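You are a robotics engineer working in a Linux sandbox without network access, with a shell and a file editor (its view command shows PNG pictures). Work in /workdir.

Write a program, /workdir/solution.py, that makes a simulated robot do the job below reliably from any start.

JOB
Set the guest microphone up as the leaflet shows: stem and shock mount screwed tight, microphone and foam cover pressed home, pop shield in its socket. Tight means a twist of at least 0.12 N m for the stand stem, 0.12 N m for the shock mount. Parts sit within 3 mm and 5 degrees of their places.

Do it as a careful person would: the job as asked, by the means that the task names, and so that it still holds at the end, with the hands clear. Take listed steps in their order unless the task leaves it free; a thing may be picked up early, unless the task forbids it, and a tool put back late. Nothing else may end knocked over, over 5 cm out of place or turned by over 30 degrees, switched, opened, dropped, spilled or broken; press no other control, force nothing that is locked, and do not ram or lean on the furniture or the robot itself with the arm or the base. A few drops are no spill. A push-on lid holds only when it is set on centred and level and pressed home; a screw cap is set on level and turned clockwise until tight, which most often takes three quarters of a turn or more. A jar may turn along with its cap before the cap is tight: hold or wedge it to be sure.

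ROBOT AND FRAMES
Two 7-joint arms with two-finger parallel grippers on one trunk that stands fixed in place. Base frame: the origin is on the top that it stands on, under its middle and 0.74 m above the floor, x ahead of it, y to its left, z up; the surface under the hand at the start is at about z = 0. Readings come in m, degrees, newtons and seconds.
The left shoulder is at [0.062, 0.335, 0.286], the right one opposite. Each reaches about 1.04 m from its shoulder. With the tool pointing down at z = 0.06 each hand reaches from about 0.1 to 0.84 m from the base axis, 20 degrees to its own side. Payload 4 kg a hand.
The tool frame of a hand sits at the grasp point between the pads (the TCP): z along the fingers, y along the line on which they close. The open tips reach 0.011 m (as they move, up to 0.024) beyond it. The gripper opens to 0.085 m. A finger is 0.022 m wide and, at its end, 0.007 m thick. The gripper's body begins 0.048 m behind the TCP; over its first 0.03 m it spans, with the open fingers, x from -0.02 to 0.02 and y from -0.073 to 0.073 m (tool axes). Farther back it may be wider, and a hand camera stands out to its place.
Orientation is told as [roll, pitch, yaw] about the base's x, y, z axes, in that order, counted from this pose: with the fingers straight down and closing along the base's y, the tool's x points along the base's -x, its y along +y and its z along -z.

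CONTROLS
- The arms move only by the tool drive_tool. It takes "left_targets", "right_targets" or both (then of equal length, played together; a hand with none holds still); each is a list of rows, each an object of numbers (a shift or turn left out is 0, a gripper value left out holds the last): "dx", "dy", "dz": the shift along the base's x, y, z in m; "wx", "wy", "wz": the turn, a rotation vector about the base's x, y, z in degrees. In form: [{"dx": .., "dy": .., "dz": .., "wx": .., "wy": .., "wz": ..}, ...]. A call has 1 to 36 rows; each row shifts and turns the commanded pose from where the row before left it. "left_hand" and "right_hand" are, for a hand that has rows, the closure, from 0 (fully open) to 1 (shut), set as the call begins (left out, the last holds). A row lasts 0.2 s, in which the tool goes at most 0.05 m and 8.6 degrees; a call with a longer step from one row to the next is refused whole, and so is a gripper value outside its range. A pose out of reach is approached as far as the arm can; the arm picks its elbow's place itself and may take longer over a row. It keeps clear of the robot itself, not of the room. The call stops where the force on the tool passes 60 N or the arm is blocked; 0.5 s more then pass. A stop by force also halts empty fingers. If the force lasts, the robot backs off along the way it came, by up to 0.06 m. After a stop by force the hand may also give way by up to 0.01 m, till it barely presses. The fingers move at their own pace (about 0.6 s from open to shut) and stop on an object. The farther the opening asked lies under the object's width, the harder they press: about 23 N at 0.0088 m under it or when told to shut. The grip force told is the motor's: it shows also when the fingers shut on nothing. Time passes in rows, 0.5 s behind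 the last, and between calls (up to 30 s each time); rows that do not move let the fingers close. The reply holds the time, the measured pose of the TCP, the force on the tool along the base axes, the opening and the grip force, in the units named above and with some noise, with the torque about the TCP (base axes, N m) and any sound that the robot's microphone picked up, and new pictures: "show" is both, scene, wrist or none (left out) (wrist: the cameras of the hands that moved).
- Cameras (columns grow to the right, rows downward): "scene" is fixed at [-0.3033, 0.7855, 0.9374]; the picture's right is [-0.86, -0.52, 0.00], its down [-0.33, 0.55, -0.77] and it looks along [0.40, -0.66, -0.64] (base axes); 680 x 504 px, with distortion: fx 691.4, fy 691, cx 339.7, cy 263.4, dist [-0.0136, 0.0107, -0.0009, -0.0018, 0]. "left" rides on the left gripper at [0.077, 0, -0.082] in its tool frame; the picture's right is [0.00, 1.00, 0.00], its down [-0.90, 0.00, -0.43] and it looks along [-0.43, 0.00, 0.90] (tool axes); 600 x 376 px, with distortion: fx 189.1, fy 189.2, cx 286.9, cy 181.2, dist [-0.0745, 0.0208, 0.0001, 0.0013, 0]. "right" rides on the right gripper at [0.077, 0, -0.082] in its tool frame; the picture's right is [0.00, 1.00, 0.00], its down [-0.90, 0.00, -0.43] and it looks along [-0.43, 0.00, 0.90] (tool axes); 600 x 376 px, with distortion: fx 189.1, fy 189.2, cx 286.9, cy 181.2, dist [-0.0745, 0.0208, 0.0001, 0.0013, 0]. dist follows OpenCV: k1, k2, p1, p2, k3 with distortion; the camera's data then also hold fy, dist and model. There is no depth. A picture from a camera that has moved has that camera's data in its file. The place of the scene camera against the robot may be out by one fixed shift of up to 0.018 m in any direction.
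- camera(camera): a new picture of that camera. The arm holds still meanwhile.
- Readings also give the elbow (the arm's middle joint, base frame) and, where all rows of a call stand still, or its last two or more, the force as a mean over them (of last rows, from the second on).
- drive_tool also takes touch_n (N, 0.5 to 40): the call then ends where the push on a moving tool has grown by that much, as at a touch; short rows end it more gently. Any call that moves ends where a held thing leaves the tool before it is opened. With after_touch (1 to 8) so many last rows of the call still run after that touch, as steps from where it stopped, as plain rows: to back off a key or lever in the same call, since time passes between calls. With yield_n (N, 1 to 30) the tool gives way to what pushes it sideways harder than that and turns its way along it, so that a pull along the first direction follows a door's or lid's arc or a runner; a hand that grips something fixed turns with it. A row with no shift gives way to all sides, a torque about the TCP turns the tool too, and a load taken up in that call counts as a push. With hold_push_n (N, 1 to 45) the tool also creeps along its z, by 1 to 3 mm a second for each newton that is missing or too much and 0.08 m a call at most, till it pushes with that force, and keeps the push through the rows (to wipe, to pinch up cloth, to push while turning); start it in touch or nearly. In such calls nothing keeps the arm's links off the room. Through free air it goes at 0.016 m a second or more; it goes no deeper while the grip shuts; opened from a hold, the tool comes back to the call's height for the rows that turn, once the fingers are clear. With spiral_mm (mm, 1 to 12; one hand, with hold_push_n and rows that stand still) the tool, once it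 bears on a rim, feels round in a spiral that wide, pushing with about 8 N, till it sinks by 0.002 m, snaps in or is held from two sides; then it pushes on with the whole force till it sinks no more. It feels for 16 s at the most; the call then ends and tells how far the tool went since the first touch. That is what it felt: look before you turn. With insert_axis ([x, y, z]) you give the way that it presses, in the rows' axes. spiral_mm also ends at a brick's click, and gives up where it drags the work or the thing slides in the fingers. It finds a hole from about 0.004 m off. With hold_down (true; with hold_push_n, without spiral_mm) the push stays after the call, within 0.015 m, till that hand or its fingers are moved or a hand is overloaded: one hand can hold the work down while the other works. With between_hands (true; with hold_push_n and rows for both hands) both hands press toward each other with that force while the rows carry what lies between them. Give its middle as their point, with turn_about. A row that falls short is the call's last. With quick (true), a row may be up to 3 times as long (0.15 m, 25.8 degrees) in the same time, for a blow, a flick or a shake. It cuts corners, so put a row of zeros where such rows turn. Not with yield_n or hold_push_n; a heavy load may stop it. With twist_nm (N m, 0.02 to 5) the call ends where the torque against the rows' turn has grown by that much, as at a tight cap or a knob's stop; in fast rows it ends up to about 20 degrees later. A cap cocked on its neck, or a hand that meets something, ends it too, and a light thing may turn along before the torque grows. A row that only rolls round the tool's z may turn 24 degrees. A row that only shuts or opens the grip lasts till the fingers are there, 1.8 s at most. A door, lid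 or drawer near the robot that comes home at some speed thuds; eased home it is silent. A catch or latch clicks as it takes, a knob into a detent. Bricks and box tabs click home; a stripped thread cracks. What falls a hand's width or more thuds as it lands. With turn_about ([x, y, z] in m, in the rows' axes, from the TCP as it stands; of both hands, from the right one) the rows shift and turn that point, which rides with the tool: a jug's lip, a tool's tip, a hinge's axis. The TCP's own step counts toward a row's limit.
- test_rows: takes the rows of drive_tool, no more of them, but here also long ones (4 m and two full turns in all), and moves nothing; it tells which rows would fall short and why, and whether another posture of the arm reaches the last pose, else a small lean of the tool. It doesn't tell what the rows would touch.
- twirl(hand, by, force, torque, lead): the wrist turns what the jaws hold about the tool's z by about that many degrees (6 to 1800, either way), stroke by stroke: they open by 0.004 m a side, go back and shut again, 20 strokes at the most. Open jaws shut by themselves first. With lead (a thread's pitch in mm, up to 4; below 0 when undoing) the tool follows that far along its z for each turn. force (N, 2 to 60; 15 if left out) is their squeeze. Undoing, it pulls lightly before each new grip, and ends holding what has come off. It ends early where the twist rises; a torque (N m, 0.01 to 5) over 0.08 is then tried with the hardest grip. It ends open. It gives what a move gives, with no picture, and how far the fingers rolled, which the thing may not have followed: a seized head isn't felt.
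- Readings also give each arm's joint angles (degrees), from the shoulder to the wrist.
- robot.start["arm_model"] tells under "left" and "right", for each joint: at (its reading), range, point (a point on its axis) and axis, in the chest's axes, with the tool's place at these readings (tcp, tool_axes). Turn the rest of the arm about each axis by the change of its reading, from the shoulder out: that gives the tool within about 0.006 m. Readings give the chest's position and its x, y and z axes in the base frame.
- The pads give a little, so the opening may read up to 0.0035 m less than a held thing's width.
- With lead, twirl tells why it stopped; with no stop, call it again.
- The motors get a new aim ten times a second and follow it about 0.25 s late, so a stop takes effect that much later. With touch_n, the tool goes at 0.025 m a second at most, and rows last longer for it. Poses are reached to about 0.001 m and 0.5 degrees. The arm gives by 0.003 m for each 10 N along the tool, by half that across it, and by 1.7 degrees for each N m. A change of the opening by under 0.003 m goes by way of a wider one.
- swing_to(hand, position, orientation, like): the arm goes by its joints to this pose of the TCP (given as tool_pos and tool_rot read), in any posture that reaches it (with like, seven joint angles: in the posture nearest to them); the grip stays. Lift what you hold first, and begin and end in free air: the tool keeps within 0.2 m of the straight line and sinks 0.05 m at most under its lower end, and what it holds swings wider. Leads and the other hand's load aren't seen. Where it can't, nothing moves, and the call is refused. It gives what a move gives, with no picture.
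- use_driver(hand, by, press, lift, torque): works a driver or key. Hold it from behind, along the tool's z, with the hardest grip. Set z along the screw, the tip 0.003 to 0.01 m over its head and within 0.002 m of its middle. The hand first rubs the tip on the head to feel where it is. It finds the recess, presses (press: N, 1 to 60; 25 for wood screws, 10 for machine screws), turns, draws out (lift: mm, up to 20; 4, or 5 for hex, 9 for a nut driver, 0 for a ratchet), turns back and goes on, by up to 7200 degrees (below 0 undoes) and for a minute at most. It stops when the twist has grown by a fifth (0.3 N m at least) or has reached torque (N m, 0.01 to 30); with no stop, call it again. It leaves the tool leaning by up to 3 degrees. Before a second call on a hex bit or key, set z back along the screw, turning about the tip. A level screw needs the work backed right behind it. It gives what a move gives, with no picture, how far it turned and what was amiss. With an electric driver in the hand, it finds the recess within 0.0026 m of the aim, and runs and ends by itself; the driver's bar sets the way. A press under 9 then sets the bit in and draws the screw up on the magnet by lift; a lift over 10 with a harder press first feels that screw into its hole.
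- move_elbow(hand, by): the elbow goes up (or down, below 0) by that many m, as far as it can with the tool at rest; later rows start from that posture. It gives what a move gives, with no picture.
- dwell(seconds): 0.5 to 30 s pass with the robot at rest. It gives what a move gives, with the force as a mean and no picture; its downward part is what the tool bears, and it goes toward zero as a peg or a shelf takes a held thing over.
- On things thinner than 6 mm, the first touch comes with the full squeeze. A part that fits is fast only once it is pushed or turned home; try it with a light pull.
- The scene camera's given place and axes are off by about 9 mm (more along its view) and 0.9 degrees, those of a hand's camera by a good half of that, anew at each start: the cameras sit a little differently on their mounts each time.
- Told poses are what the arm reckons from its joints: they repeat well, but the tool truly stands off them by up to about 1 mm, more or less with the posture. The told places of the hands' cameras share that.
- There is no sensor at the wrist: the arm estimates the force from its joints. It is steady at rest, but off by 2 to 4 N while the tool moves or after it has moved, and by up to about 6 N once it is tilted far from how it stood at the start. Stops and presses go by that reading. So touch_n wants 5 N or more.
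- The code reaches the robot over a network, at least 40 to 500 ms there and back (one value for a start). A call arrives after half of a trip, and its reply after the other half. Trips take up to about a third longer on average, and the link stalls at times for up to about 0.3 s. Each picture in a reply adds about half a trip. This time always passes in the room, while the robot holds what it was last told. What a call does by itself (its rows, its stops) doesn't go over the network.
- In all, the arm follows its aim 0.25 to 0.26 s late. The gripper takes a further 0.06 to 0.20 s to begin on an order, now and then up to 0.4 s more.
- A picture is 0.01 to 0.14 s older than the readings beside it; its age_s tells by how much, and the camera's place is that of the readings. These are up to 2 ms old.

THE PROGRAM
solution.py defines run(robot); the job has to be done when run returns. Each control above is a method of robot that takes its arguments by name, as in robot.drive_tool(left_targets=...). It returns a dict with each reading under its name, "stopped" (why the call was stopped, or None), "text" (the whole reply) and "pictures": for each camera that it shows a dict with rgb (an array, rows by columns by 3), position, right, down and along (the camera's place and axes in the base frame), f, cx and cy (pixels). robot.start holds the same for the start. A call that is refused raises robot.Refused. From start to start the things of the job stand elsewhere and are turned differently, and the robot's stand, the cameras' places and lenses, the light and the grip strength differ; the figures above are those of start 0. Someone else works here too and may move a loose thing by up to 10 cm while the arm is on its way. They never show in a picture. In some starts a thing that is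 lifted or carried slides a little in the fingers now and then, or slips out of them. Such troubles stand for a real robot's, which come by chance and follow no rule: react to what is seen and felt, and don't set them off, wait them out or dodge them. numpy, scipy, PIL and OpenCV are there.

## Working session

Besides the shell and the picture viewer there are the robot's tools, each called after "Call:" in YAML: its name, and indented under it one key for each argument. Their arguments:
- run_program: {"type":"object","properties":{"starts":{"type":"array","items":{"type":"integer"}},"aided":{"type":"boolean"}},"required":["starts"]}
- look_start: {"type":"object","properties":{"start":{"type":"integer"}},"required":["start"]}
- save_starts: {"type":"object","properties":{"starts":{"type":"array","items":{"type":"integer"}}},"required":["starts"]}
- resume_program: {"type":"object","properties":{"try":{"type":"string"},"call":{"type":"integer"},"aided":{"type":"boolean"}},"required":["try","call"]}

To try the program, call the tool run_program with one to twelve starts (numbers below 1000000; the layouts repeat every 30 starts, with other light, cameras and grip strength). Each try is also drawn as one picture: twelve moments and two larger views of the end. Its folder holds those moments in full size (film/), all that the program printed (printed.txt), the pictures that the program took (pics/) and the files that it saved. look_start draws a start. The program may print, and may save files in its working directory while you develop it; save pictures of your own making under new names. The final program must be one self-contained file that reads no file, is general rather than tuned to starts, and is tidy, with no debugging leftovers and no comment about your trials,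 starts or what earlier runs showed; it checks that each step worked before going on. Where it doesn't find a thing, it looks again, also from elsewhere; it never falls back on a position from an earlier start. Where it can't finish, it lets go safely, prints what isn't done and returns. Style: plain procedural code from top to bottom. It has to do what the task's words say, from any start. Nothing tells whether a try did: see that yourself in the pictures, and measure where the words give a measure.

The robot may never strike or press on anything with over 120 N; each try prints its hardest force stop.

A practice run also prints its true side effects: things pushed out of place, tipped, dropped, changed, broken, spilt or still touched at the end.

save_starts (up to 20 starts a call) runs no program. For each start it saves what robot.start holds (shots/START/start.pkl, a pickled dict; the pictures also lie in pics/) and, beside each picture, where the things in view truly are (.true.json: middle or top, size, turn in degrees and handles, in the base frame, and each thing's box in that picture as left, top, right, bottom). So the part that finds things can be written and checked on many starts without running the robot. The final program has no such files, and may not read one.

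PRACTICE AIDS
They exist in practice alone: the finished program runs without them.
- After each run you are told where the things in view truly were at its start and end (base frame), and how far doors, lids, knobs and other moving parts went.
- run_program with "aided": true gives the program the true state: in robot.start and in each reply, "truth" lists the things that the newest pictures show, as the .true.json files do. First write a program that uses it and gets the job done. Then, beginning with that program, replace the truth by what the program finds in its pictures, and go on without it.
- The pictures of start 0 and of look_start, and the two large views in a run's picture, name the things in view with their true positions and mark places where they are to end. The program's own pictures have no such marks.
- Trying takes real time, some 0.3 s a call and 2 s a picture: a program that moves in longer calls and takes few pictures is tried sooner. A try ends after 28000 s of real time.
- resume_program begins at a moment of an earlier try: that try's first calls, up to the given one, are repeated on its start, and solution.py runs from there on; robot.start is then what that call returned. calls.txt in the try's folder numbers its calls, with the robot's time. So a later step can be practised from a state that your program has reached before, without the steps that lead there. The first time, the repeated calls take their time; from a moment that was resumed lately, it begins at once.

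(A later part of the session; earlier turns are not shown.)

Call:
run_program:
  starts: [60,61,62,63,64,65,66,67,68,69,70,71]

```text
start 60: the program ran to its end; ended at 934 s after 324 calls; force stops 0; side effects: none; picture: runs/031_start60/film.png
truly, at the start (base frame, m): stand foot middle [0.327, -0.141, 0.019], turned 57.0 degrees; pop shield middle [0.314, -0.43, 0.128], turned -93.0 degrees; stand stem middle [0.224, 0.343, 0.036], turned 118.0 degrees; shock mount middle [0.329, 0.303, 0.024], turned 122.0 degrees; foam cover middle [0.199, -0.363, 0.027], turned -90.0 degrees; microphone leaflet middle [0.555, 0.009, 0.133], turned -89.0 degrees; parts block middle [0.316, -0.38, 0.019], turned -93.0 degrees; peg board middle [0.187, 0.246, 0.011], turned -92.0 degrees
truly, at the end (base frame, m): stand foot middle [0.327, -0.142, 0.019], turned 57.0 degrees; pop shield middle [0.359, -0.092, 0.127], turned 57.0 degrees; stand stem middle [0.326, -0.144, 0.062], turned 97.0 degrees; shock mount middle [0.326, -0.144, 0.11], turned 133.0 degrees; guest microphone middle [0.326, -0.144, 0.164], turned 168.0 degrees; foam cover middle [0.326, -0.144, 0.209], turned -43.0 degrees; parts block middle [0.316, -0.38, 0.019], turned -93.0 degrees

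start 61: the program ran to its end; ended at 1062 s after 369 calls; force stops 0; side effects: none; picture: runs/031_start61/film.png
truly, at the start (base frame, m): stand foot middle [0.295, -0.279, 0.019], turned -173.0 degrees; pop shield middle [0.099, -0.544, 0.128], turned -82.0 degrees; stand stem middle [0.088, 0.16, 0.036], turned -109.0 degrees; shock mount middle [0.186, -0.021, 0.024], turned 146.0 degrees; guest microphone middle [0.154, -0.27, 0.058], turned -174.0 degrees; foam cover middle [0.357, -0.487, 0.027], turned -172.0 degrees; microphone leaflet middle [0.542, -0.189, 0.133], turned -85.0 degrees
truly, at the end (base frame, m): stand foot middle [0.295, -0.28, 0.019], turned -174.0 degrees; pop shield middle [0.236, -0.286, 0.127], turned -174.0 degrees; stand stem middle [0.297, -0.28, 0.062], turned -100.0 degrees; shock mount middle [0.297, -0.28, 0.11], turned 115.0 degrees; guest microphone middle [0.297, -0.28, 0.164], turned 172.0 degrees; foam cover middle [0.297, -0.28, 0.209], turned -93.0 degrees

start 62: the program ran to its end; ended at 985 s after 301 calls; force stops 0; side effects: none; picture: runs/031_start62/film.png
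truly, at the start (base frame, m): stand foot middle [0.285, -0.18, 0.019], turned -71.0 degrees; pop shield middle [0.321, -0.438, 0.128], turned -81.0 degrees; stand stem middle [0.252, 0.001, 0.048], turned -20.0 degrees; shock mount middle [0.356, 0.163, 0.024], turned 140.0 degrees; guest microphone middle [0.337, -0.529, 0.058], turned 18.0 degrees; foam cover middle [0.355, -0.032, 0.027], turned 4.0 degrees; microphone leaflet middle [0.539, -0.101, 0.133], turned -86.0 degrees; parts block middle [0.313, -0.388, 0.019], turned -81.0 degrees; peg board middle [0.213, 0.065, 0.011], turned -55.0 degrees
truly, at the end (base frame, m): stand foot middle [0.285, -0.18, 0.019], turned -80.0 degrees; pop shield middle [0.296, -0.239, 0.127], turned -81.0 degrees; stand stem middle [0.285, -0.177, 0.062], turned -49.0 degrees; shock mount middle [0.285, -0.177, 0.11], turned 129.0 degrees; guest microphone middle [0.285, -0.177, 0.164], turned 78.0 degrees; foam cover middle [0.285, -0.177, 0.209], turned 3.0 degrees; parts block middle [0.313, -0.388, 0.019], turned -81.0 degrees

start 63: the program ran to its end; ended at 1225 s after 441 calls; force stops 0; side effects: none; picture: runs/031_start63/film.png
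truly, at the start (base frame, m): stand foot middle [0.28, -0.031, 0.019], turned -61.0 degrees; pop shield middle [0.21, -0.423, 0.128], turned -95.0 degrees; stand stem middle [0.191, 0.128, 0.036], turned -149.0 degrees; shock mount middle [0.24, 0.209, 0.024], turned -66.0 degrees; guest microphone middle [0.117, -0.239, 0.058], turned -7.0 degrees; foam cover middle [0.124, -0.109, 0.027], turned -92.0 degrees; microphone leaflet middle [0.53, -0.033, 0.133], turned -83.0 degrees; peg board middle [0.305, 0.179, 0.011], turned -120.0 degrees; parts block middle [0.214, -0.373, 0.019], turned -95.0 degrees
truly, at the end (base frame, m): stand foot middle [0.281, -0.031, 0.019], turned -68.0 degrees; pop shield middle [0.302, -0.087, 0.127], turned -68.0 degrees; stand stem middle [0.28, -0.028, 0.062], turned 72.0 degrees; shock mount middle [0.28, -0.028, 0.11], turned -171.0 degrees; guest microphone middle [0.28, -0.028, 0.164], turned -83.0 degrees; foam cover middle [0.28, -0.028, 0.209], turned -81.0 degrees; parts block middle [0.214, -0.373, 0.019], turned -95.0 degrees

start 64: the program ran to its end; ended at 1006 s after 355 calls; force stops 0; side effects: none; picture: runs/031_start64/film.png
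truly, at the start (base frame, m): stand foot middle [0.26, -0.27, 0.019], turned -139.0 degrees; pop shield middle [0.164, -0.533, 0.128], turned -65.0 degrees; stand stem middle [0.215, -0.025, 0.036], turned -67.0 degrees; shock mount middle [0.202, 0.271, 0.024], turned 22.0 degrees; guest microphone middle [0.299, -0.501, 0.058], turned -179.0 degrees; foam cover middle [0.139, -0.094, 0.027], turned -175.0 degrees; microphone leaflet middle [0.552, -0.12, 0.133], turned -83.0 degrees; parts block middle [0.143, -0.488, 0.019], turned -65.0 degrees
truly, at the end (base frame, m): stand foot middle [0.259, -0.27, 0.019], turned -141.0 degrees; pop shield middle [0.212, -0.307, 0.127], turned -142.0 degrees; stand stem middle [0.261, -0.269, 0.062], turned -77.0 degrees; shock mount middle [0.261, -0.269, 0.11], turned -67.0 degrees; guest microphone middle [0.261, -0.269, 0.164], turned -141.0 degrees; foam cover middle [0.261, -0.269, 0.209], turned 161.0 degrees

start 65: the program ran to its end; ended at 1665 s after 694 calls; force stops 0; side effects: none; picture: runs/031_start65/film.png
truly, at the start (base frame, m): stand foot middle [0.281, 0.173, 0.019], turned -6.0 degrees; pop shield middle [0.325, -0.326, 0.128], turned -103.0 degrees; stand stem middle [0.332, 0.282, 0.012], turned -171.0 degrees; shock mount middle [0.2, 0.428, 0.024], turned 91.0 degrees; guest microphone middle [0.223, -0.369, 0.058], turned 94.0 degrees; foam cover middle [0.154, 0.013, 0.027], turned 20.0 degrees; microphone leaflet middle [0.531, 0.207, 0.133], turned -98.0 degrees; peg board middle [0.267, 0.403, 0.011], turned -82.0 degrees; parts block middle [0.337, -0.277, 0.019], turned -103.0 degrees
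truly, at the end (base frame, m): stand foot middle [0.28, 0.173, 0.019], turned -12.0 degrees; pop shield middle [0.338, 0.16, 0.127], turned -12.0 degrees; shock mount middle [0.278, 0.173, 0.11], turned 86.0 degrees; guest microphone middle [0.278, 0.173, 0.164], turned -13.0 degrees; foam cover middle [0.278, 0.173, 0.209], turned 17.0 degrees; parts block middle [0.337, -0.277, 0.019], turned -103.0 degrees

start 66: the program ran to its end; ended at 1210 s after 440 calls; force stops 0; side effects: none; picture: runs/031_start66/film.png
truly, at the start (base frame, m): stand foot middle [0.342, -0.027, 0.019], turned -4.0 degrees; pop shield middle [0.183, -0.197, 0.128], turned -77.0 degrees; stand stem middle [0.191, 0.229, 0.036], turned 162.0 degrees; shock mount middle [0.242, 0.361, 0.024], turned -110.0 degrees; guest microphone middle [0.148, -0.327, 0.019], turned -176.0 degrees; foam cover middle [0.196, 0.001, 0.027], turned -101.0 degrees; microphone leaflet middle [0.576, 0.091, 0.133], turned -78.0 degrees; parts block middle [0.172, -0.148, 0.019], turned -77.0 degrees
truly, at the end (base frame, m): stand foot middle [0.342, -0.026, 0.019], turned -10.0 degrees; pop shield middle [0.4, -0.036, 0.127], turned -10.0 degrees; stand stem middle [0.339, -0.026, 0.062], turned -118.0 degrees; shock mount middle [0.339, -0.026, 0.11], turned 157.0 degrees; guest microphone middle [0.339, -0.026, 0.164], turned -10.0 degrees; foam cover middle [0.339, -0.026, 0.209], turned -109.0 degrees; parts block middle [0.172, -0.148, 0.019], turned -77.0 degrees

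start 67: the program ran to its end; ended at 946 s after 316 calls; force stops 0; side effects: none; picture: runs/031_start67/film.png
truly, at the start (base frame, m): stand foot middle [0.167, 0.06, 0.019], turned 176.0 degrees; pop shield middle [0.28, -0.316, 0.128], turned -118.0 degrees; stand stem middle [0.208, 0.489, 0.036], turned 160.0 degrees; shock mount middle [0.294, 0.19, 0.024], turned 64.0 degrees; guest microphone middle [0.088, -0.201, 0.058], turned -97.0 degrees; foam cover middle [0.251, -0.07, 0.027], turned -14.0 degrees; microphone leaflet middle [0.499, 0.073, 0.133], turned -90.0 degrees; parts block middle [0.304, -0.272, 0.019], turned -118.0 degrees; peg board middle [0.195, 0.34, 0.011], turned -90.0 degrees
truly, at the end (base frame, m): stand foot middle [0.167, 0.06, 0.019], turned 171.0 degrees; pop shield middle [0.109, 0.07, 0.127], turned 170.0 degrees; stand stem middle [0.17, 0.06, 0.062], turned 52.0 degrees; shock mount middle [0.17, 0.06, 0.11], turned 55.0 degrees; guest microphone middle [0.17, 0.06, 0.164], turned -157.0 degrees; foam cover middle [0.17, 0.06, 0.209], turned -23.0 degrees; parts block middle [0.304, -0.271, 0.019], turned -118.0 degrees

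start 68: the program ran to its end; ended at 952 s after 334 calls; force stops 0; side effects: none; picture: runs/031_start68/film.png
truly, at the start (base frame, m): stand foot middle [0.331, -0.028, 0.019], turned -178.0 degrees; pop shield middle [0.243, -0.425, 0.128], turned -72.0 degrees; stand stem middle [0.05, 0.073, 0.036], turned 56.0 degrees; shock mount middle [0.202, -0.018, 0.024], turned 65.0 degrees; guest microphone middle [0.16, -0.24, 0.058], turned 8.0 degrees; foam cover middle [0.276, -0.176, 0.027], turned -92.0 degrees; microphone leaflet middle [0.581, -0.021, 0.133], turned -98.0 degrees; parts block middle [0.227, -0.377, 0.019], turned -72.0 degrees
truly, at the end (base frame, m): stand foot middle [0.331, -0.028, 0.019], turned 178.0 degrees; pop shield middle [0.271, -0.027, 0.127], turned 178.0 degrees; stand stem middle [0.333, -0.028, 0.062], turned -55.0 degrees; shock mount middle [0.333, -0.028, 0.11], turned 63.0 degrees; guest microphone middle [0.333, -0.028, 0.164], turned -14.0 degrees; foam cover middle [0.333, -0.028, 0.209], turned -84.0 degrees; parts block middle [0.227, -0.377, 0.019], turned -72.0 degrees

start 69: the program ran to its end; ended at 1339 s after 449 calls; force stops 0; side effects: none; picture: runs/031_start69/film.png
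truly, at the start (base frame, m): stand foot middle [0.06, 0.161, 0.019], turned 115.0 degrees; pop shield middle [0.169, -0.234, 0.128], turned -81.0 degrees; stand stem middle [0.171, 0.544, 0.036], turned 99.0 degrees; shock mount middle [0.102, 0.493, 0.024], turned 23.0 degrees; guest microphone middle [0.149, -0.026, 0.058], turned 15.0 degrees; foam cover middle [0.221, -0.031, 0.027], turned -105.0 degrees; microphone leaflet middle [0.488, 0.006, 0.133], turned -105.0 degrees; frame rail middle [0.251, 0.94, 0.011], turned 1.0 degrees; frame rail middle [0.255, 0.995, 0.011], turned -1.0 degrees; teal block middle [0.246, 1.06, 0.038], turned -92.0 degrees; brown block middle [0.318, 1.08, 0.05], turned -87.0 degrees; teal block middle [0.246, 1.13, 0.038], turned -85.0 degrees; peg board middle [0.195, 0.44, 0.011], turned -90.0 degrees
truly, at the end (base frame, m): stand foot middle [0.059, 0.161, 0.019], turned 110.0 degrees; pop shield middle [0.039, 0.217, 0.127], turned 110.0 degrees; stand stem middle [0.06, 0.159, 0.062], turned -70.0 degrees; shock mount middle [0.06, 0.159, 0.11], turned 25.0 degrees; guest microphone middle [0.06, 0.159, 0.164], turned -2.0 degrees; foam cover middle [0.06, 0.159, 0.209], turned -40.0 degrees; peg board middle [0.195, 0.44, 0.011], turned -90.0 degrees

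start 70: the program ran to its end; ended at 1328 s after 479 calls; force stops 0; side effects: none; picture: runs/031_start70/film.png
truly, at the start (base frame, m): stand foot middle [0.363, 0.152, 0.019], turned 105.0 degrees; pop shield middle [0.127, -0.162, 0.128], turned -104.0 degrees; stand stem middle [0.322, 0.341, 0.036], turned 90.0 degrees; shock mount middle [0.216, 0.125, 0.024], turned 129.0 degrees; guest microphone middle [0.321, -0.035, 0.058], turned -20.0 degrees; foam cover middle [0.125, 0.142, 0.027], turned -29.0 degrees; microphone leaflet middle [0.603, 0.052, 0.133], turned -84.0 degrees; peg board middle [0.244, 0.39, 0.011], turned -90.0 degrees; parts block middle [0.139, -0.113, 0.019], turned -104.0 degrees
truly, at the end (base frame, m): stand foot middle [0.362, 0.151, 0.019], turned 98.0 degrees; pop shield middle [0.354, 0.21, 0.127], turned -82.0 degrees; stand stem middle [0.362, 0.148, 0.062], turned 39.0 degrees; shock mount middle [0.362, 0.148, 0.11], turned -146.0 degrees; guest microphone middle [0.362, 0.148, 0.164], turned -22.0 degrees; foam cover middle [0.362, 0.148, 0.209], turned -15.0 degrees; peg board middle [0.244, 0.39, 0.011], turned -90.0 degrees

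start 71: the program ran to its end; ended at 1117 s after 425 calls; force stops 0; side effects: none; picture: runs/031_start71/film.png
truly, at the start (base frame, m): stand foot middle [0.21, 0.117, 0.019], turned -101.0 degrees; pop shield middle [0.276, -0.287, 0.128], turned -124.0 degrees; stand stem middle [0.177, 0.231, 0.036], turned -152.0 degrees; shock mount middle [0.328, 0.303, 0.024], turned 51.0 degrees; guest microphone middle [0.419, -0.134, 0.019], turned 143.0 degrees; foam cover middle [0.219, -0.067, 0.027], turned -5.0 degrees; microphone leaflet middle [0.541, 0.083, 0.133], turned -80.0 degrees; parts block middle [0.304, -0.246, 0.019], turned -124.0 degrees; peg board middle [0.196, 0.338, 0.011], turned -77.0 degrees
truly, at the end (base frame, m): stand foot middle [0.209, 0.118, 0.019], turned -104.0 degrees; pop shield middle [0.194, 0.06, 0.127], turned -104.0 degrees; stand stem middle [0.209, 0.12, 0.062], turned -124.0 degrees; shock mount middle [0.209, 0.12, 0.11], turned 148.0 degrees; guest microphone middle [0.209, 0.12, 0.164], turned 116.0 degrees; foam cover middle [0.209, 0.12, 0.209], turned 1.0 degrees; parts block middle [0.304, -0.246, 0.019], turned -124.0 degrees
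```

```bash
cd /workdir; ls runs | grep 031; for d in runs/031_start*; do echo $d $(wc -l < $d/calls.txt) printed=$(wc -c < $d/printed.txt) left=$(grep -c "left the tool" $d/calls.txt); done; ls runs/031_start65; md5sum solution.py
```

```text
031_start60
031_start61
031_start62
031_start63
031_start64
031_start65
031_start66
031_start67
031_start68
031_start69
031_start70
031_start71
runs/031_start60 324 printed=0 left=0
runs/031_start61 369 printed=0 left=0
runs/031_start62 301 printed=0 left=0
runs/031_start63 441 printed=0 left=0
runs/031_start64 355 printed=0 left=0
runs/031_start65 685 printed=0 left=0
runs/031_start66 440 printed=0 left=0
runs/031_start67 316 printed=0 left=0
runs/031_start68 334 printed=0 left=0
runs/031_start69 449 printed=0 left=0
runs/031_start70 479 printed=0 left=0
runs/031_start71 425 printed=0 left=0
calls.txt
film
film.png
pics
printed.txt
solution.py
b0daa39f5a172924af99e6d056b5a9af  solution.py
```

```bash
cd /workdir; head -30 runs/031_start65/calls.txt | cut -c1-220; cmp solution.py runs/031_start65/solution.py && echo same; for d in runs/031_start*; do echo $d; cut -c1-400 $d/calls.txt | grep -iE "stop|slip|thud|left the|leav" | head -5 | cut -c1-200; done
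```

```text
1 1.4 s drive_tool
2 2.6 s drive_tool
3 4.5 s drive_tool
4 8.3 s drive_tool
5 24.6 s swing_to
6 27.0 s swing_to
7 27.1 s test_rows
8 31.4 s drive_tool
9 33.0 s drive_tool
10 34.1 s swing_to
11 41.5 s swing_to
12 43.2 s swing_to
13 43.4 s test_rows
14 45.0 s drive_tool
15 45.9 s drive_tool
16 46.5 s test_rows
17 51.5 s drive_tool
18 52.3 s drive_tool
19 52.6 s test_rows
20 57.6 s drive_tool
21 59.6 s move_elbow
22 60.4 s drive_tool
23 60.7 s test_rows
24 67.0 s drive_tool
25 67.9 s move_elbow
26 69.7 s drive_tool
27 71.9 s swing_to
28 79.3 s swing_to
29 81.1 s swing_to
30 82.8 s swing_to
same
runs/031_start60
runs/031_start61
runs/031_start62
runs/031_start63
runs/031_start64
runs/031_start65
runs/031_start66
runs/031_start67
runs/031_start68
runs/031_start69
runs/031_start70
runs/031_start71
```

View /workdir/runs/031_start65/film.png

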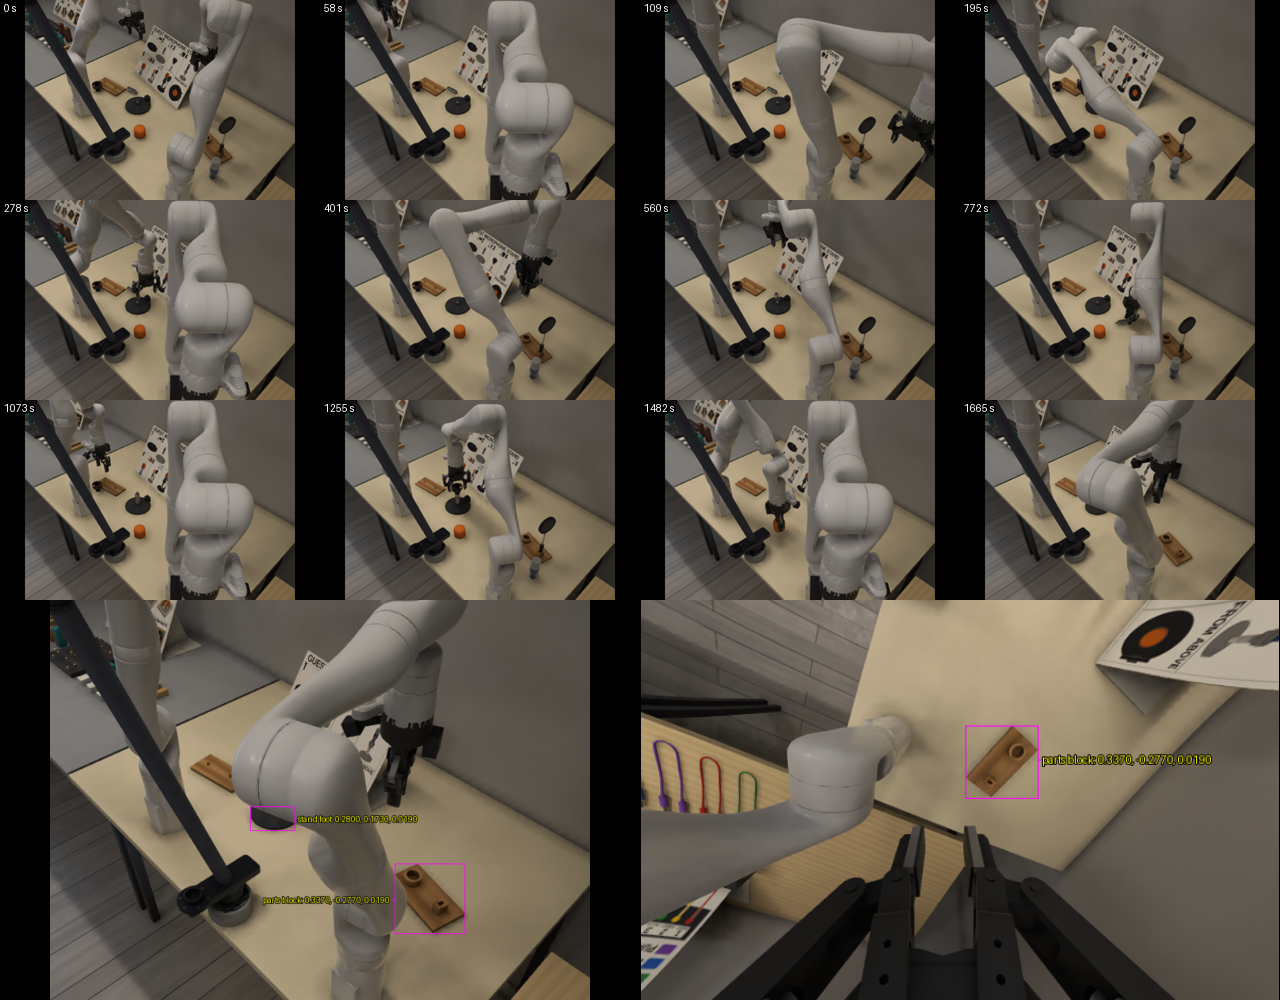

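```bash
cd /workdir; ls runs/031_start65/pics | tail -12; ls runs/031_start65/pics | wc -l; ls runs/031_start65/film; for d in runs/031_start*; do echo $d $(ls $d/pics/*.png | wc -l) $(tail -1 $d/calls.txt) twirls=$(grep -c twirl $d/calls.txt); done; grep -n "^def " solution.py | tail -70
```

```text
697_left.json
697_left.png
700_left.json
700_left.png
714_right.json
714_right.png
722_right.json
722_right.png
725_right.json
725_right.png
748_right.json
748_right.png
154
00_0s.png
01_58s.png
02_109s.png
03_195s.png
04_278s.png
05_401s.png
06_560s.png
07_772s.png
08_1073s.png
09_1255s.png
10_1482s.png
11_1665s.png
runs/031_start60 44 324 934.3 s move_elbow twirls=20
runs/031_start61 47 369 1061.4 s move_elbow twirls=22
runs/031_start62 44 301 984.4 s drive_tool twirls=21
runs/031_start63 57 441 1225.0 s drive_tool twirls=20
runs/031_start64 44 355 1006.0 s move_elbow twirls=20
runs/031_start65 77 685 1664.9 s drive_tool twirls=20
runs/031_start66 71 440 1210.1 s drive_tool twirls=20
runs/031_start67 44 316 946.2 s move_elbow twirls=20
runs/031_start68 44 334 951.4 s move_elbow twirls=20
runs/031_start69 54 449 1339.0 s move_elbow twirls=32
runs/031_start70 65 479 1327.7 s drive_tool twirls=21
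runs/031_start71 66 425 1117.3 s drive_tool twirls=20
1389:def map_room(job, views):
1395:def guess_place(job, views, name, ruled_out=()):
1403:def take_stock(job):
1424:def calibrate(job, hand, groups):
1443:def seat_of(job, name):
1449:def set_stand(job, foot):
1455:def stand_in(job, view):
1469:def find_stand(job, hand, poses):
1481:def find_socket(job, hand):
1497:def handiest(job, point):
1502:def look_at(job, name, earlier=(), above=0.05):
1508:def neighbours_of(job, name, within):
1515:def note_neighbours(job, view, name):
1526:def close_look(job, name):
1552:def locate(job, name):
1578:def grasp_of(hand, name, thing, pose, width):
1585:def pose_for(grasp, thing, turn=0.0):
1591:def clearing(grasp):
1598:def room_to_work(grasp, pose, obstacles):
1609:def grip_poses(name, thing):
1630:def whim(job):
1635:def grasps(job, name, thing):
1653:def free_spots(job, name, hands, around):
1666:def resting_places(job, grasp, lying, choosy=True):
1693:def is_handy(hand, name, thing, obstacles):
1705:def release_pose(grasp, thing):
1711:def level_rolls(grasp):
1716:def lying_at(grasp, spot):
1721:def top_grasp(hand, name, twist=90, lean=0):
1727:def meetings(job, grasp):
1748:def upright_slant(grasp):
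1753:def can_right(job, grasp):
1760:def slant_allowed(job, name):
1766:def useful_grasps(job, name, times_taken):
1786:def shove_starts(name, thing, way):
1804:def shoves(job, name):
1827:def shove(job, name):
1849:def take(job, name, times_taken):
1875:def close_on(job, grasp, thing):
1893:def centre_between_fingers(grasp):
1901:def draw_back(job, grasp):
1907:def let_go(job, thing):
1914:def hand_over(job):
1937:def set_down(job):
1957:def fetch(job, name):
1987:def rooms_at_seat(job, grasp, turns):
1994:def awkwardness(job, grasp, turn):
2001:def fitting_turns(job, grasp, margin=0.0, either_way=True):
2016:def can_fit(job, grasp, margin=0.0, either_way=True):
2020:def strokes(job, grasp):
2028:def over_seat(job, grasp, turn, height, seat=None):
2034:def sighting_poses(job, grasp):
2046:def nearest_turn(job, grasp):
2055:def line_up(job):
2090:def touch_down(job, depth, push=6):
2096:def feel_depth(job, seat, turn):
2114:def feel_in(job, seat, turn):
2137:def press_home(job):
2150:def hover_over(job, name):
2172:def screw_tight(job, name):
2193:def stroke(job, grasp, turn, by):
2207:def roll_back(job, hand, yaw):
2213:def grip_again(job, name):
2222:def seen_height(job, hand, name):
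2239:def install(job, name):
2257:def regain_footing(job, slipped):
2273:def lower_and_release(job):
2280:def clear_away(job):
2295:def new_job(robot):
2306:def run(robot):
```

```bash
cd /workdir; sed -n 1845,1990p solution.py; sed -n 2050,2326p solution.py
```

```text
    move(job, hand, job.aim[hand] + [*(0.05 * (start - end)[:3] + 0.06 * UP), 0, 0, 0], 0.01)
    set_fingers(job, hand, WIDEST)


def take(job, name, times_taken):
    """Finds the part, grips it after a last look from just above it, and lifts it."""
    def approach(grasp):
        employ(job, grasp.hand)
        set_fingers(job, grasp.hand, grasp.width + PLAY)
        travel(job, grasp.hand, backed_off(pose_for(grasp, job.things[name]), clearing(grasp)))
        return grasp

    close_view = locate(job, name)
    try:
        grasp = first_that_works(approach, useful_grasps(job, name, times_taken), tries=6)
    except Setback:
        shove(job, name)
        raise
    hand, view = grasp.hand, take_view(job, grasp.hand)
    thing = refine(job, [close_view] * (close_view.hand == hand) + [view], name, job.things[name], reaches=(4, 2, 1.5))
    if thing.quality > 0.7 * SURE[name]:
        job.things[name] = thing
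    elif job.setbacks < 2 or has_left(job, view, name):
        raise Setback(f"the {name} is no longer where it was")
    job.failed_grips.append(job.aim[hand])
    job.held = close_on(job, grasp, job.things[name])
    del job.things[name], job.failed_grips[-1]
    move(job, hand, raised(job.aim[hand], 0.045), 0.008)


def close_on(job, grasp, thing):
    """Feels the open hand forward round the part and shuts it; gives the grasp that came of it."""
    hand, name, pose = grasp.hand, grasp.name, pose_for(grasp, thing)
    move(job, hand, backed_off(pose, clearing(grasp)))
    reply = drive(job, hand, straight(job.aim[hand], pose, 0.005), touch_n=9)
    if reply["stopped"] and np.linalg.norm(job.aim[hand][:3] - pose[:3]) > 0.006:
        move(job, hand, backed_off(pose, clearing(grasp)))
        raise Setback(f"the fingers met something on the way to the {name}")
    if reply["stopped"]:
        move(job, hand, backed_off(job.aim[hand], 0.002))
    grasp = grasp_of(hand, name, thing, where(job, hand), grasp.width)
    if abs(set_fingers(job, hand, 0) - grasp.width) > 0.004:
        draw_back(job, grasp)
        raise Setback(f"the fingers did not get hold of the {name}")
    centre_between_fingers(grasp)
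    return grasp


def centre_between_fingers(grasp):
    """The flat pads bring the part's axis into the plane between them."""
    gripped = grasp.base - (grasp.base @ grasp.axes[:, 2]) * grasp.axes[:, 2]
    across = unit(grasp.axes @ (grasp.axes[1] * [1, not held_by_disc(grasp), 0]))
    turn = Rotation.from_rotvec(np.cross(across, [0, 1, 0])).as_matrix()
    grasp.base, grasp.axes = gripped * [1, 0, 1] + turn @ (grasp.base - gripped), turn @ grasp.axes


def draw_back(job, grasp):
    """Opens the fingers and draws them back clear of the part."""
    set_fingers(job, grasp.hand, grasp.width + PLAY)
    move(job, grasp.hand, backed_off(job.aim[grasp.hand], clearing(grasp)), 0.01)


def let_go(job, thing):
    """Leaves the held part resting as the thing does."""
    grasp, job.held = job.held, None
    job.things[grasp.name] = thing
    draw_back(job, grasp)


def hand_over(job):
    """Passes the shield from the hand that holds its handle to the other, which takes it by the disc."""
    given = job.held

    def offer(meeting):
        travel(job, given.hand, meeting[0])
        fit_held(job, take_view(job, given.hand))
        return meeting[1]

    take = first_that_works(offer, meetings(job, given))
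    job.waiting = given.hand
    try:
        employ(job, take.hand)
        set_fingers(job, take.hand, 0.06)
        offered = held_thing(job)
        travel(job, take.hand, backed_off(pose_for(take, offered), clearing(take) + 0.01), reset=False)
        job.held = close_on(job, take, offered)
        job.waiting = take.hand
        draw_back(job, given)
    finally:
        park(job, OTHER[job.waiting])


def set_down(job):
    """Puts the held part on a free spot: standing if the hand can, else lying."""
    grasp, hand = job.held, job.held.hand
    fit_held(job, take_view(job, hand))

    def hover(place):
        travel(job, hand, raised(place[1], 0.035))
        return place[0]

    ways = [False, True] if grasp.name != "shield" and upright_slant(grasp) < 58 else [True]
    places = (itertools.islice(resting_places(job, grasp, lying, choosy), 4)
              for choosy in (True, False) for lying in ways)
    thing = first_that_works(hover, itertools.chain.from_iterable(places), tries=16)
    fit_held(job, take_view(job, hand))
    pose = release_pose(grasp, thing)
    move(job, hand, raised(pose, 0.012), 0.01)
    drive(job, hand, straight(job.aim[hand], raised(pose, -0.0012), 0.0015), touch_n=6)
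    let_go(job, thing)


def fetch(job, name):
    """Ends with the part held so that it can be fitted, after setting it down and taking it anew if need be.

    Every few setbacks, the part is first given a new place to be taken from.
    """
    if job.setbacks % 4 == 3 and job.held:
        set_down(job)
    elif job.setbacks % 4 == 3:
        locate(job, name)
        shove(job, name)
    for times_taken in range(6):
        if not job.held:
            take(job, name, times_taken)
        if upright_slant(job.held) < slant_allowed(job, name) and can_fit(job, job.held):
            return
        if name == "shield" and any(meetings(job, job.held)):
            hand_over(job)
        else:
            set_down(job)
    raise Setback(f"the {name} could not be taken in a way that fits")


# ---------------------------------------------------------------- fitting a part to the stand

TIGHT = 0.2
PITCH, THREAD = 0.0015, 1440
HOVER = 0.025
MOST_SETBACKS, MOST_SEARCHES = 14, 5


def rooms_at_seat(job, grasp, turns):
    """The hand's room with its part on the seat, for some turns about the vertical; fitted parts do not count."""
    seat = seat_of(job, grasp.name)
    obstacles = obstacle_balls(job, grasp.hand, leave_out=[grasp.name] + job.on_stand)
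        raise Setback(f"the {grasp.name} cannot be fitted as it is held")
    seat = seat_of(job, grasp.name)
    return min(turns, key=lambda turn: abs(turning(job, grasp.hand, pose_for(grasp, seat, turn))))


def line_up(job):
    """Brings the held part just over its seat; measures both, and gives the seat and the hand's turn."""
    grasp, hand, name = job.held, job.held.hand, job.held.name
    felt, socket_known = False, name != "shield"
    for _ in range(6):
        expected = seat_of(job, name)
        foot, first = find_stand(job, hand, sighting_poses(job, grasp))
        if not (socket_known or foot.slot_shows):
            find_socket(job, hand)
            socket_known = True
            continue
        if gap(seat_of(job, name).base, expected.base) > 0.01:
            continue
        fit_held(job, first, felt)
        turn = nearest_turn(job, grasp)
        travel(job, hand, over_seat(job, grasp, turn, PARTS[name].rim + HOVER))
        second = take_view(job, hand)
        if not stand_in(job, second) or gap(job.things["foot"].base, foot.base) > 0.003:
            continue
        set_stand(job, foot if name == "shield" else refine(job, [first, second], "foot", foot, reaches=(2, 1.5)))
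        seat = seat_of(job, name)
        if name in ("mic", "foam"):
            below = job.on_stand[-1]
            top = refine(job, [second, first], below, job.things[below], reaches=(3, 1.5))
            if top.quality > SURE[below] and gap(top.base, seat.base) < 0.003:
                seat.base[:2] = top.base[:2]
        error = feel_depth(job, seat, turn)
        felt = error is not None
        if felt and abs(error) < 0.0035:
            fit_held(job, first, felt)
            return seat, turn
        move(job, hand, raised(job.aim[hand], HOVER), 0.01)
    raise Setback(f"the {name} could not be lined up")


def touch_down(job, depth, push=6):
    """Lowers the hand gently by up to a depth; tells whether its part came to bear on something."""
    pose = job.aim[job.held.hand]
    return bool(drive(job, job.held.hand, straight(pose, raised(pose, -depth), 0.0012), touch_n=push)["stopped"])


def feel_depth(job, seat, turn):
    """Sets the held part lightly on the rim, beside the way in, to learn how deep it sits in the fingers.

    Gives by how much that was misjudged, or None if the rim was not met.
    """
    grasp, hand, part = job.held, job.held.hand, PARTS[job.held.name]
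    above = over_seat(job, grasp, turn, part.rim + HOVER, seat)
    above[:3] += 0.0065 * (seat.axes[:, 0] if grasp.name == "shield" else tool_axes(above)[:, 1])
    move(job, hand, above)
    if not touch_down(job, HOVER + 0.01):
        move(job, hand, above, 0.01)
        return None
    error = part.rim - held_thing(job).base[2]
    grasp.base = grasp.base + error * grasp.axes[:, 2]
    move(job, hand, raised(job.aim[hand], 0.004), 0.005)
    return error


def feel_in(job, seat, turn):
    """Lowers the held part lightly where the way in is likeliest, given where it met the rim, until it goes in."""
    grasp, hand, part = job.held, job.held.hand, PARTS[job.held.name]
    centre = over_seat(job, grasp, turn, part.rim + 0.003, seat)
    spots = floor_grid((-0.0068, 0.007), (-0.0068, 0.007), 0.0004).reshape(-1, 3)
    belief = (4 + ((spots @ spin(2, centre[3]) / [0.0017, 0.0013, 1]) ** 2).sum(axis=1)) ** -3
    catches = np.exp(-(cdist(spots, spots) / 0.0013) ** 4)
    for _ in range(20):
        settle(job, hand, centre + [*spots[(catches @ belief).argmax()], 0, 0, 0])
        touch_down(job, part.rim - part.bite + 0.0065)
        landing = held_thing(job).base
        if landing[2] < part.bite and grasp.name in SCREWED:
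            fit_held(job, take_view(job, hand))
        if held_thing(job).base[2] < part.bite:
            job.on_stand.append(grasp.name)
            return
        if not part.bite < landing[2] < part.rim + 0.0025:
            raise Setback(f"the {grasp.name} has moved in the fingers")
        belief *= 1 - 0.9 * catches[cdist([(landing - seat.base) * [1, 1, 0]], spots).argmin()]
        move(job, hand, raised(job.aim[hand], centre[2] - job.aim[hand][2]), 0.005)
    raise Setback(f"the {grasp.name} did not go in")


def press_home(job):
    """Pushes the held part down until it snaps in or stands firm, and lets go. Tells whether it snapped."""
    grasp, hand, part = job.held, job.held.hand, PARTS[job.held.name]
    deepest = job.aim[hand][2] - held_thing(job).base[2] + part.seat - (0.006 if grasp.name == "shield" else 0.014)
    job.heard = ""
    for push in (7, 11) if grasp.name == "shield" else (12, 18, 26):
        touch_down(job, job.aim[hand][2] - deepest, push)
        if held_thing(job).base[2] < part.seat + 0.002 and (grasp.name == "shield" or "snap" in job.heard):
            break
    let_go(job, seat_of(job, grasp.name))
    return "snap" in job.heard


def hover_over(job, name):
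    """Brings a hand just over a part on the stand; gives its grasp, turn and stroke, and the part's height."""
    def approach(hand):
        grasp = top_grasp(hand, name)
        ways = strokes(job, grasp) if name in SCREWED else [(turn, 0) for turn in fitting_turns(job, grasp)]
        if not ways:
            raise Setback(f"the {name} is out of reach")
        if hand != job.busy:
            find_stand(job, hand, viewpoints(job, hand, "foot"))
        set_fingers(job, hand, grasp.width + PLAY)
        travel(job, hand, backed_off(over_seat(job, grasp, ways[0][0], PARTS[name].rim), clearing(grasp)))
        return grasp, *ways[0]

    for _ in range(3):
        expected = job.things["foot"]
        grasp, turn, sweep = first_that_works(approach, sorted(SIDE, key=lambda hand: hand != job.busy))
        height = seen_height(job, grasp.hand, name)
        if gap(job.things["foot"].base, expected.base) < 0.005:
            return grasp, turn, sweep, height
    raise Setback("the stand keeps moving")


def screw_tight(job, name):
    """Turns the part that sits on its stud clockwise, in strokes that keep clear of everything, until it is tight.

    A part that gets tight before the thread's end has gone on askew, and is turned back.
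    """
    grasp, turn, sweep, _ = hover_over(job, name)
    stops = 0
    try:
        for _ in range(2200 // sweep + 2):
            stops = stops + 1 if stroke(job, grasp, turn, sweep) else 0
            if stops >= 2 and job.turned > 0.85 * THREAD:
                return
            if stops >= 3:
                for _ in range(int(job.turned / sweep) + 2):
                    stroke(job, grasp, turn - sweep, -sweep)
                raise Setback(f"the {name} went on askew")
        raise Setback(f"the {name} does not get tight")
    finally:
        draw_back(job, grasp)


def stroke(job, grasp, turn, by):
    """Takes a new grip at a turn and turns the part on its stud by so much; tells whether that met the torque."""
    hand = grasp.hand
    start = over_seat(job, grasp, turn, PARTS[grasp.name].seat + max(THREAD - job.turned, 0) / 360 * PITCH)
    if opening_of(job, hand) < grasp.width + 0.005:
        set_fingers(job, hand, grasp.width + PLAY)
    roll_back(job, hand, start[3])
    move(job, hand, start, 0.015)
    reply = command(job, "twirl", hand=hand, by=by, force=20, torque=TIGHT if by > 0 else 2 * TIGHT,
                    lead=float(np.copysign(1000 * PITCH, by)))
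    job.turned = max(job.turned + np.copysign(reply["fingers rolled"], by), 0)
    return "torque asked for" in (reply["stopped"] or "")


def roll_back(job, hand, yaw):
    """Turns the upright hand about its own axis to a yaw."""
    turn = wrap(yaw - job.aim[hand][3])
    follow(job, hand, list(np.linspace(job.aim[hand], job.aim[hand] + [0, 0, 0, turn, 0, 0], int(abs(turn) / 14) + 2)))


def grip_again(job, name):
    """Takes hold again of a part that is on the stand but not yet home."""
    grasp, turn, _, height = hover_over(job, name)
    settle(job, grasp.hand, over_seat(job, grasp, turn, height))
    set_fingers(job, grasp.hand, 0)
    job.held = grasp
    del job.things[name]


def seen_height(job, hand, name):
    """The height of the lower end of a part on the stand, as the hand sees it; a part that is gone is loose again."""
    view = take_view(job, hand)
    if not stand_in(job, view):
        raise Setback("the stand is not where it was")
    seat, part = seat_of(job, name), PARTS[name]
    freedom = (0.0005, 0.0005, 0.004, 0, 0, 0) if name != "shield" else (0.001, 0.001, 0.004, 1, 1, 2)
    fits = [fit_outline([view], name, shifted(seat, rise * UP), freedom, NO_BALLS)
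            for rise in np.arange(0, part.rim - part.seat + 0.002, 0.005)]
    fit = max(fits, key=lambda fit: fit.match[0] - 2 * abs(fit.base[2] - seat.base[2]))
    if quality_of(view, view.clear, name, fit) < 0.27:
        job.on_stand.remove(name)
        job.things[name] = thing_at(seat.base * [1, 1, 0])
        raise Setback(f"the {name} is not on the stand")
    return fit.base[2]


def install(job, name):
    """One go at a step of the leaflet, from wherever the last go left it."""
    if name not in job.on_stand:
        job.turned = 0
        fetch(job, name)
        feel_in(job, *line_up(job))
        if name in SCREWED:
            let_go(job, seat_of(job, name))
    elif name not in SCREWED:
        grip_again(job, name)
    if name in SCREWED:
        screw_tight(job, name)
    else:
        tolerance = 0.006 if press_home(job) else 0.003
        if seen_height(job, job.busy, name) > PARTS[name].seat + tolerance:
            raise Setback(f"the {name} is not home")


def regain_footing(job, slipped):
    """After a setback: notes where a part that has left the fingers is to be sought, and gets the hand clear."""
    grasp = job.held
    if grasp is None:
        return
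    if grasp.name in job.on_stand:
        let_go(job, seat_of(job, grasp.name))
    elif slipped:
        job.things[grasp.name] = thing_at(middle_of(grasp.name, held_thing(job)) * [1, 1, 0])
        job.held = None
        set_fingers(job, grasp.hand, grasp.width + PLAY)
    hand = grasp.hand
    if room_at(hand, job.aim[hand], body_of(job, hand), obstacle_balls(job, hand)) < 0.015:
        move(job, hand, raised(job.aim[hand], 0.02), 0.01)


def lower_and_release(job):
    """Lets the held part down where it is, until it rests on something, and opens the hand."""
    grasp, pose = job.held, job.aim[job.held.hand]
    drive(job, grasp.hand, straight(pose, raised(pose, -lowest(body_of(job, grasp.hand), pose)), 0.004), touch_n=5)
    let_go(job, held_thing(job))


def clear_away(job):
    """Sets down what is still held and takes the hand up, away from the work."""
    for release in (set_down, lower_and_release):
        try:
            if job.held:
                release(job)
        except Slip:
            job.held = None
        except Setback:
            continue
    with contextlib.suppress(Setback, Slip):
        if job.busy:
            travel(job, job.busy, park_poses(job.busy)[0])


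def new_job(robot):
    """All that the program knows about the robot and the table."""
    job = SimpleNamespace(robot=robot, now=robot.start, heard="", busy=None, waiting=None, parked=set(), held=None,
                          berths={hand: [] for hand in SIDE}, corrections={}, table_shades={},
                          table=None, wood=None, leaflet=None, boards=NO_BALLS, wall=NO_BALLS,
                          things={}, shield_front=heading(0), on_stand=[], turned=0,
                          setbacks=0, vain_searches=0, failed_grips=[], random=np.random.default_rng(0))
    job.aim = {hand: where(job, hand) for hand in SIDE}
    return job


def run(robot):
    job = new_job(robot)
    to_do = list(PARTS)[1:]
    try:
        unfold(job)
        take_stock(job)
        while to_do:
            try:
                install(job, to_do[0])
                to_do = to_do[1:]
                job.setbacks, job.failed_grips, job.berths = 0, [], {hand: [] for hand in SIDE}
            except (Setback, Slip) as setback:
                job.setbacks += 1
                with contextlib.suppress(Setback, Slip):
                    regain_footing(job, isinstance(setback, Slip))
                if job.setbacks == MOST_SETBACKS or job.vain_searches == MOST_SEARCHES:
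                    raise
    except (Setback, Slip) as setback:
        print(f"Not done: {', '.join(to_do)} ({setback}).")
    clear_away(job)
```

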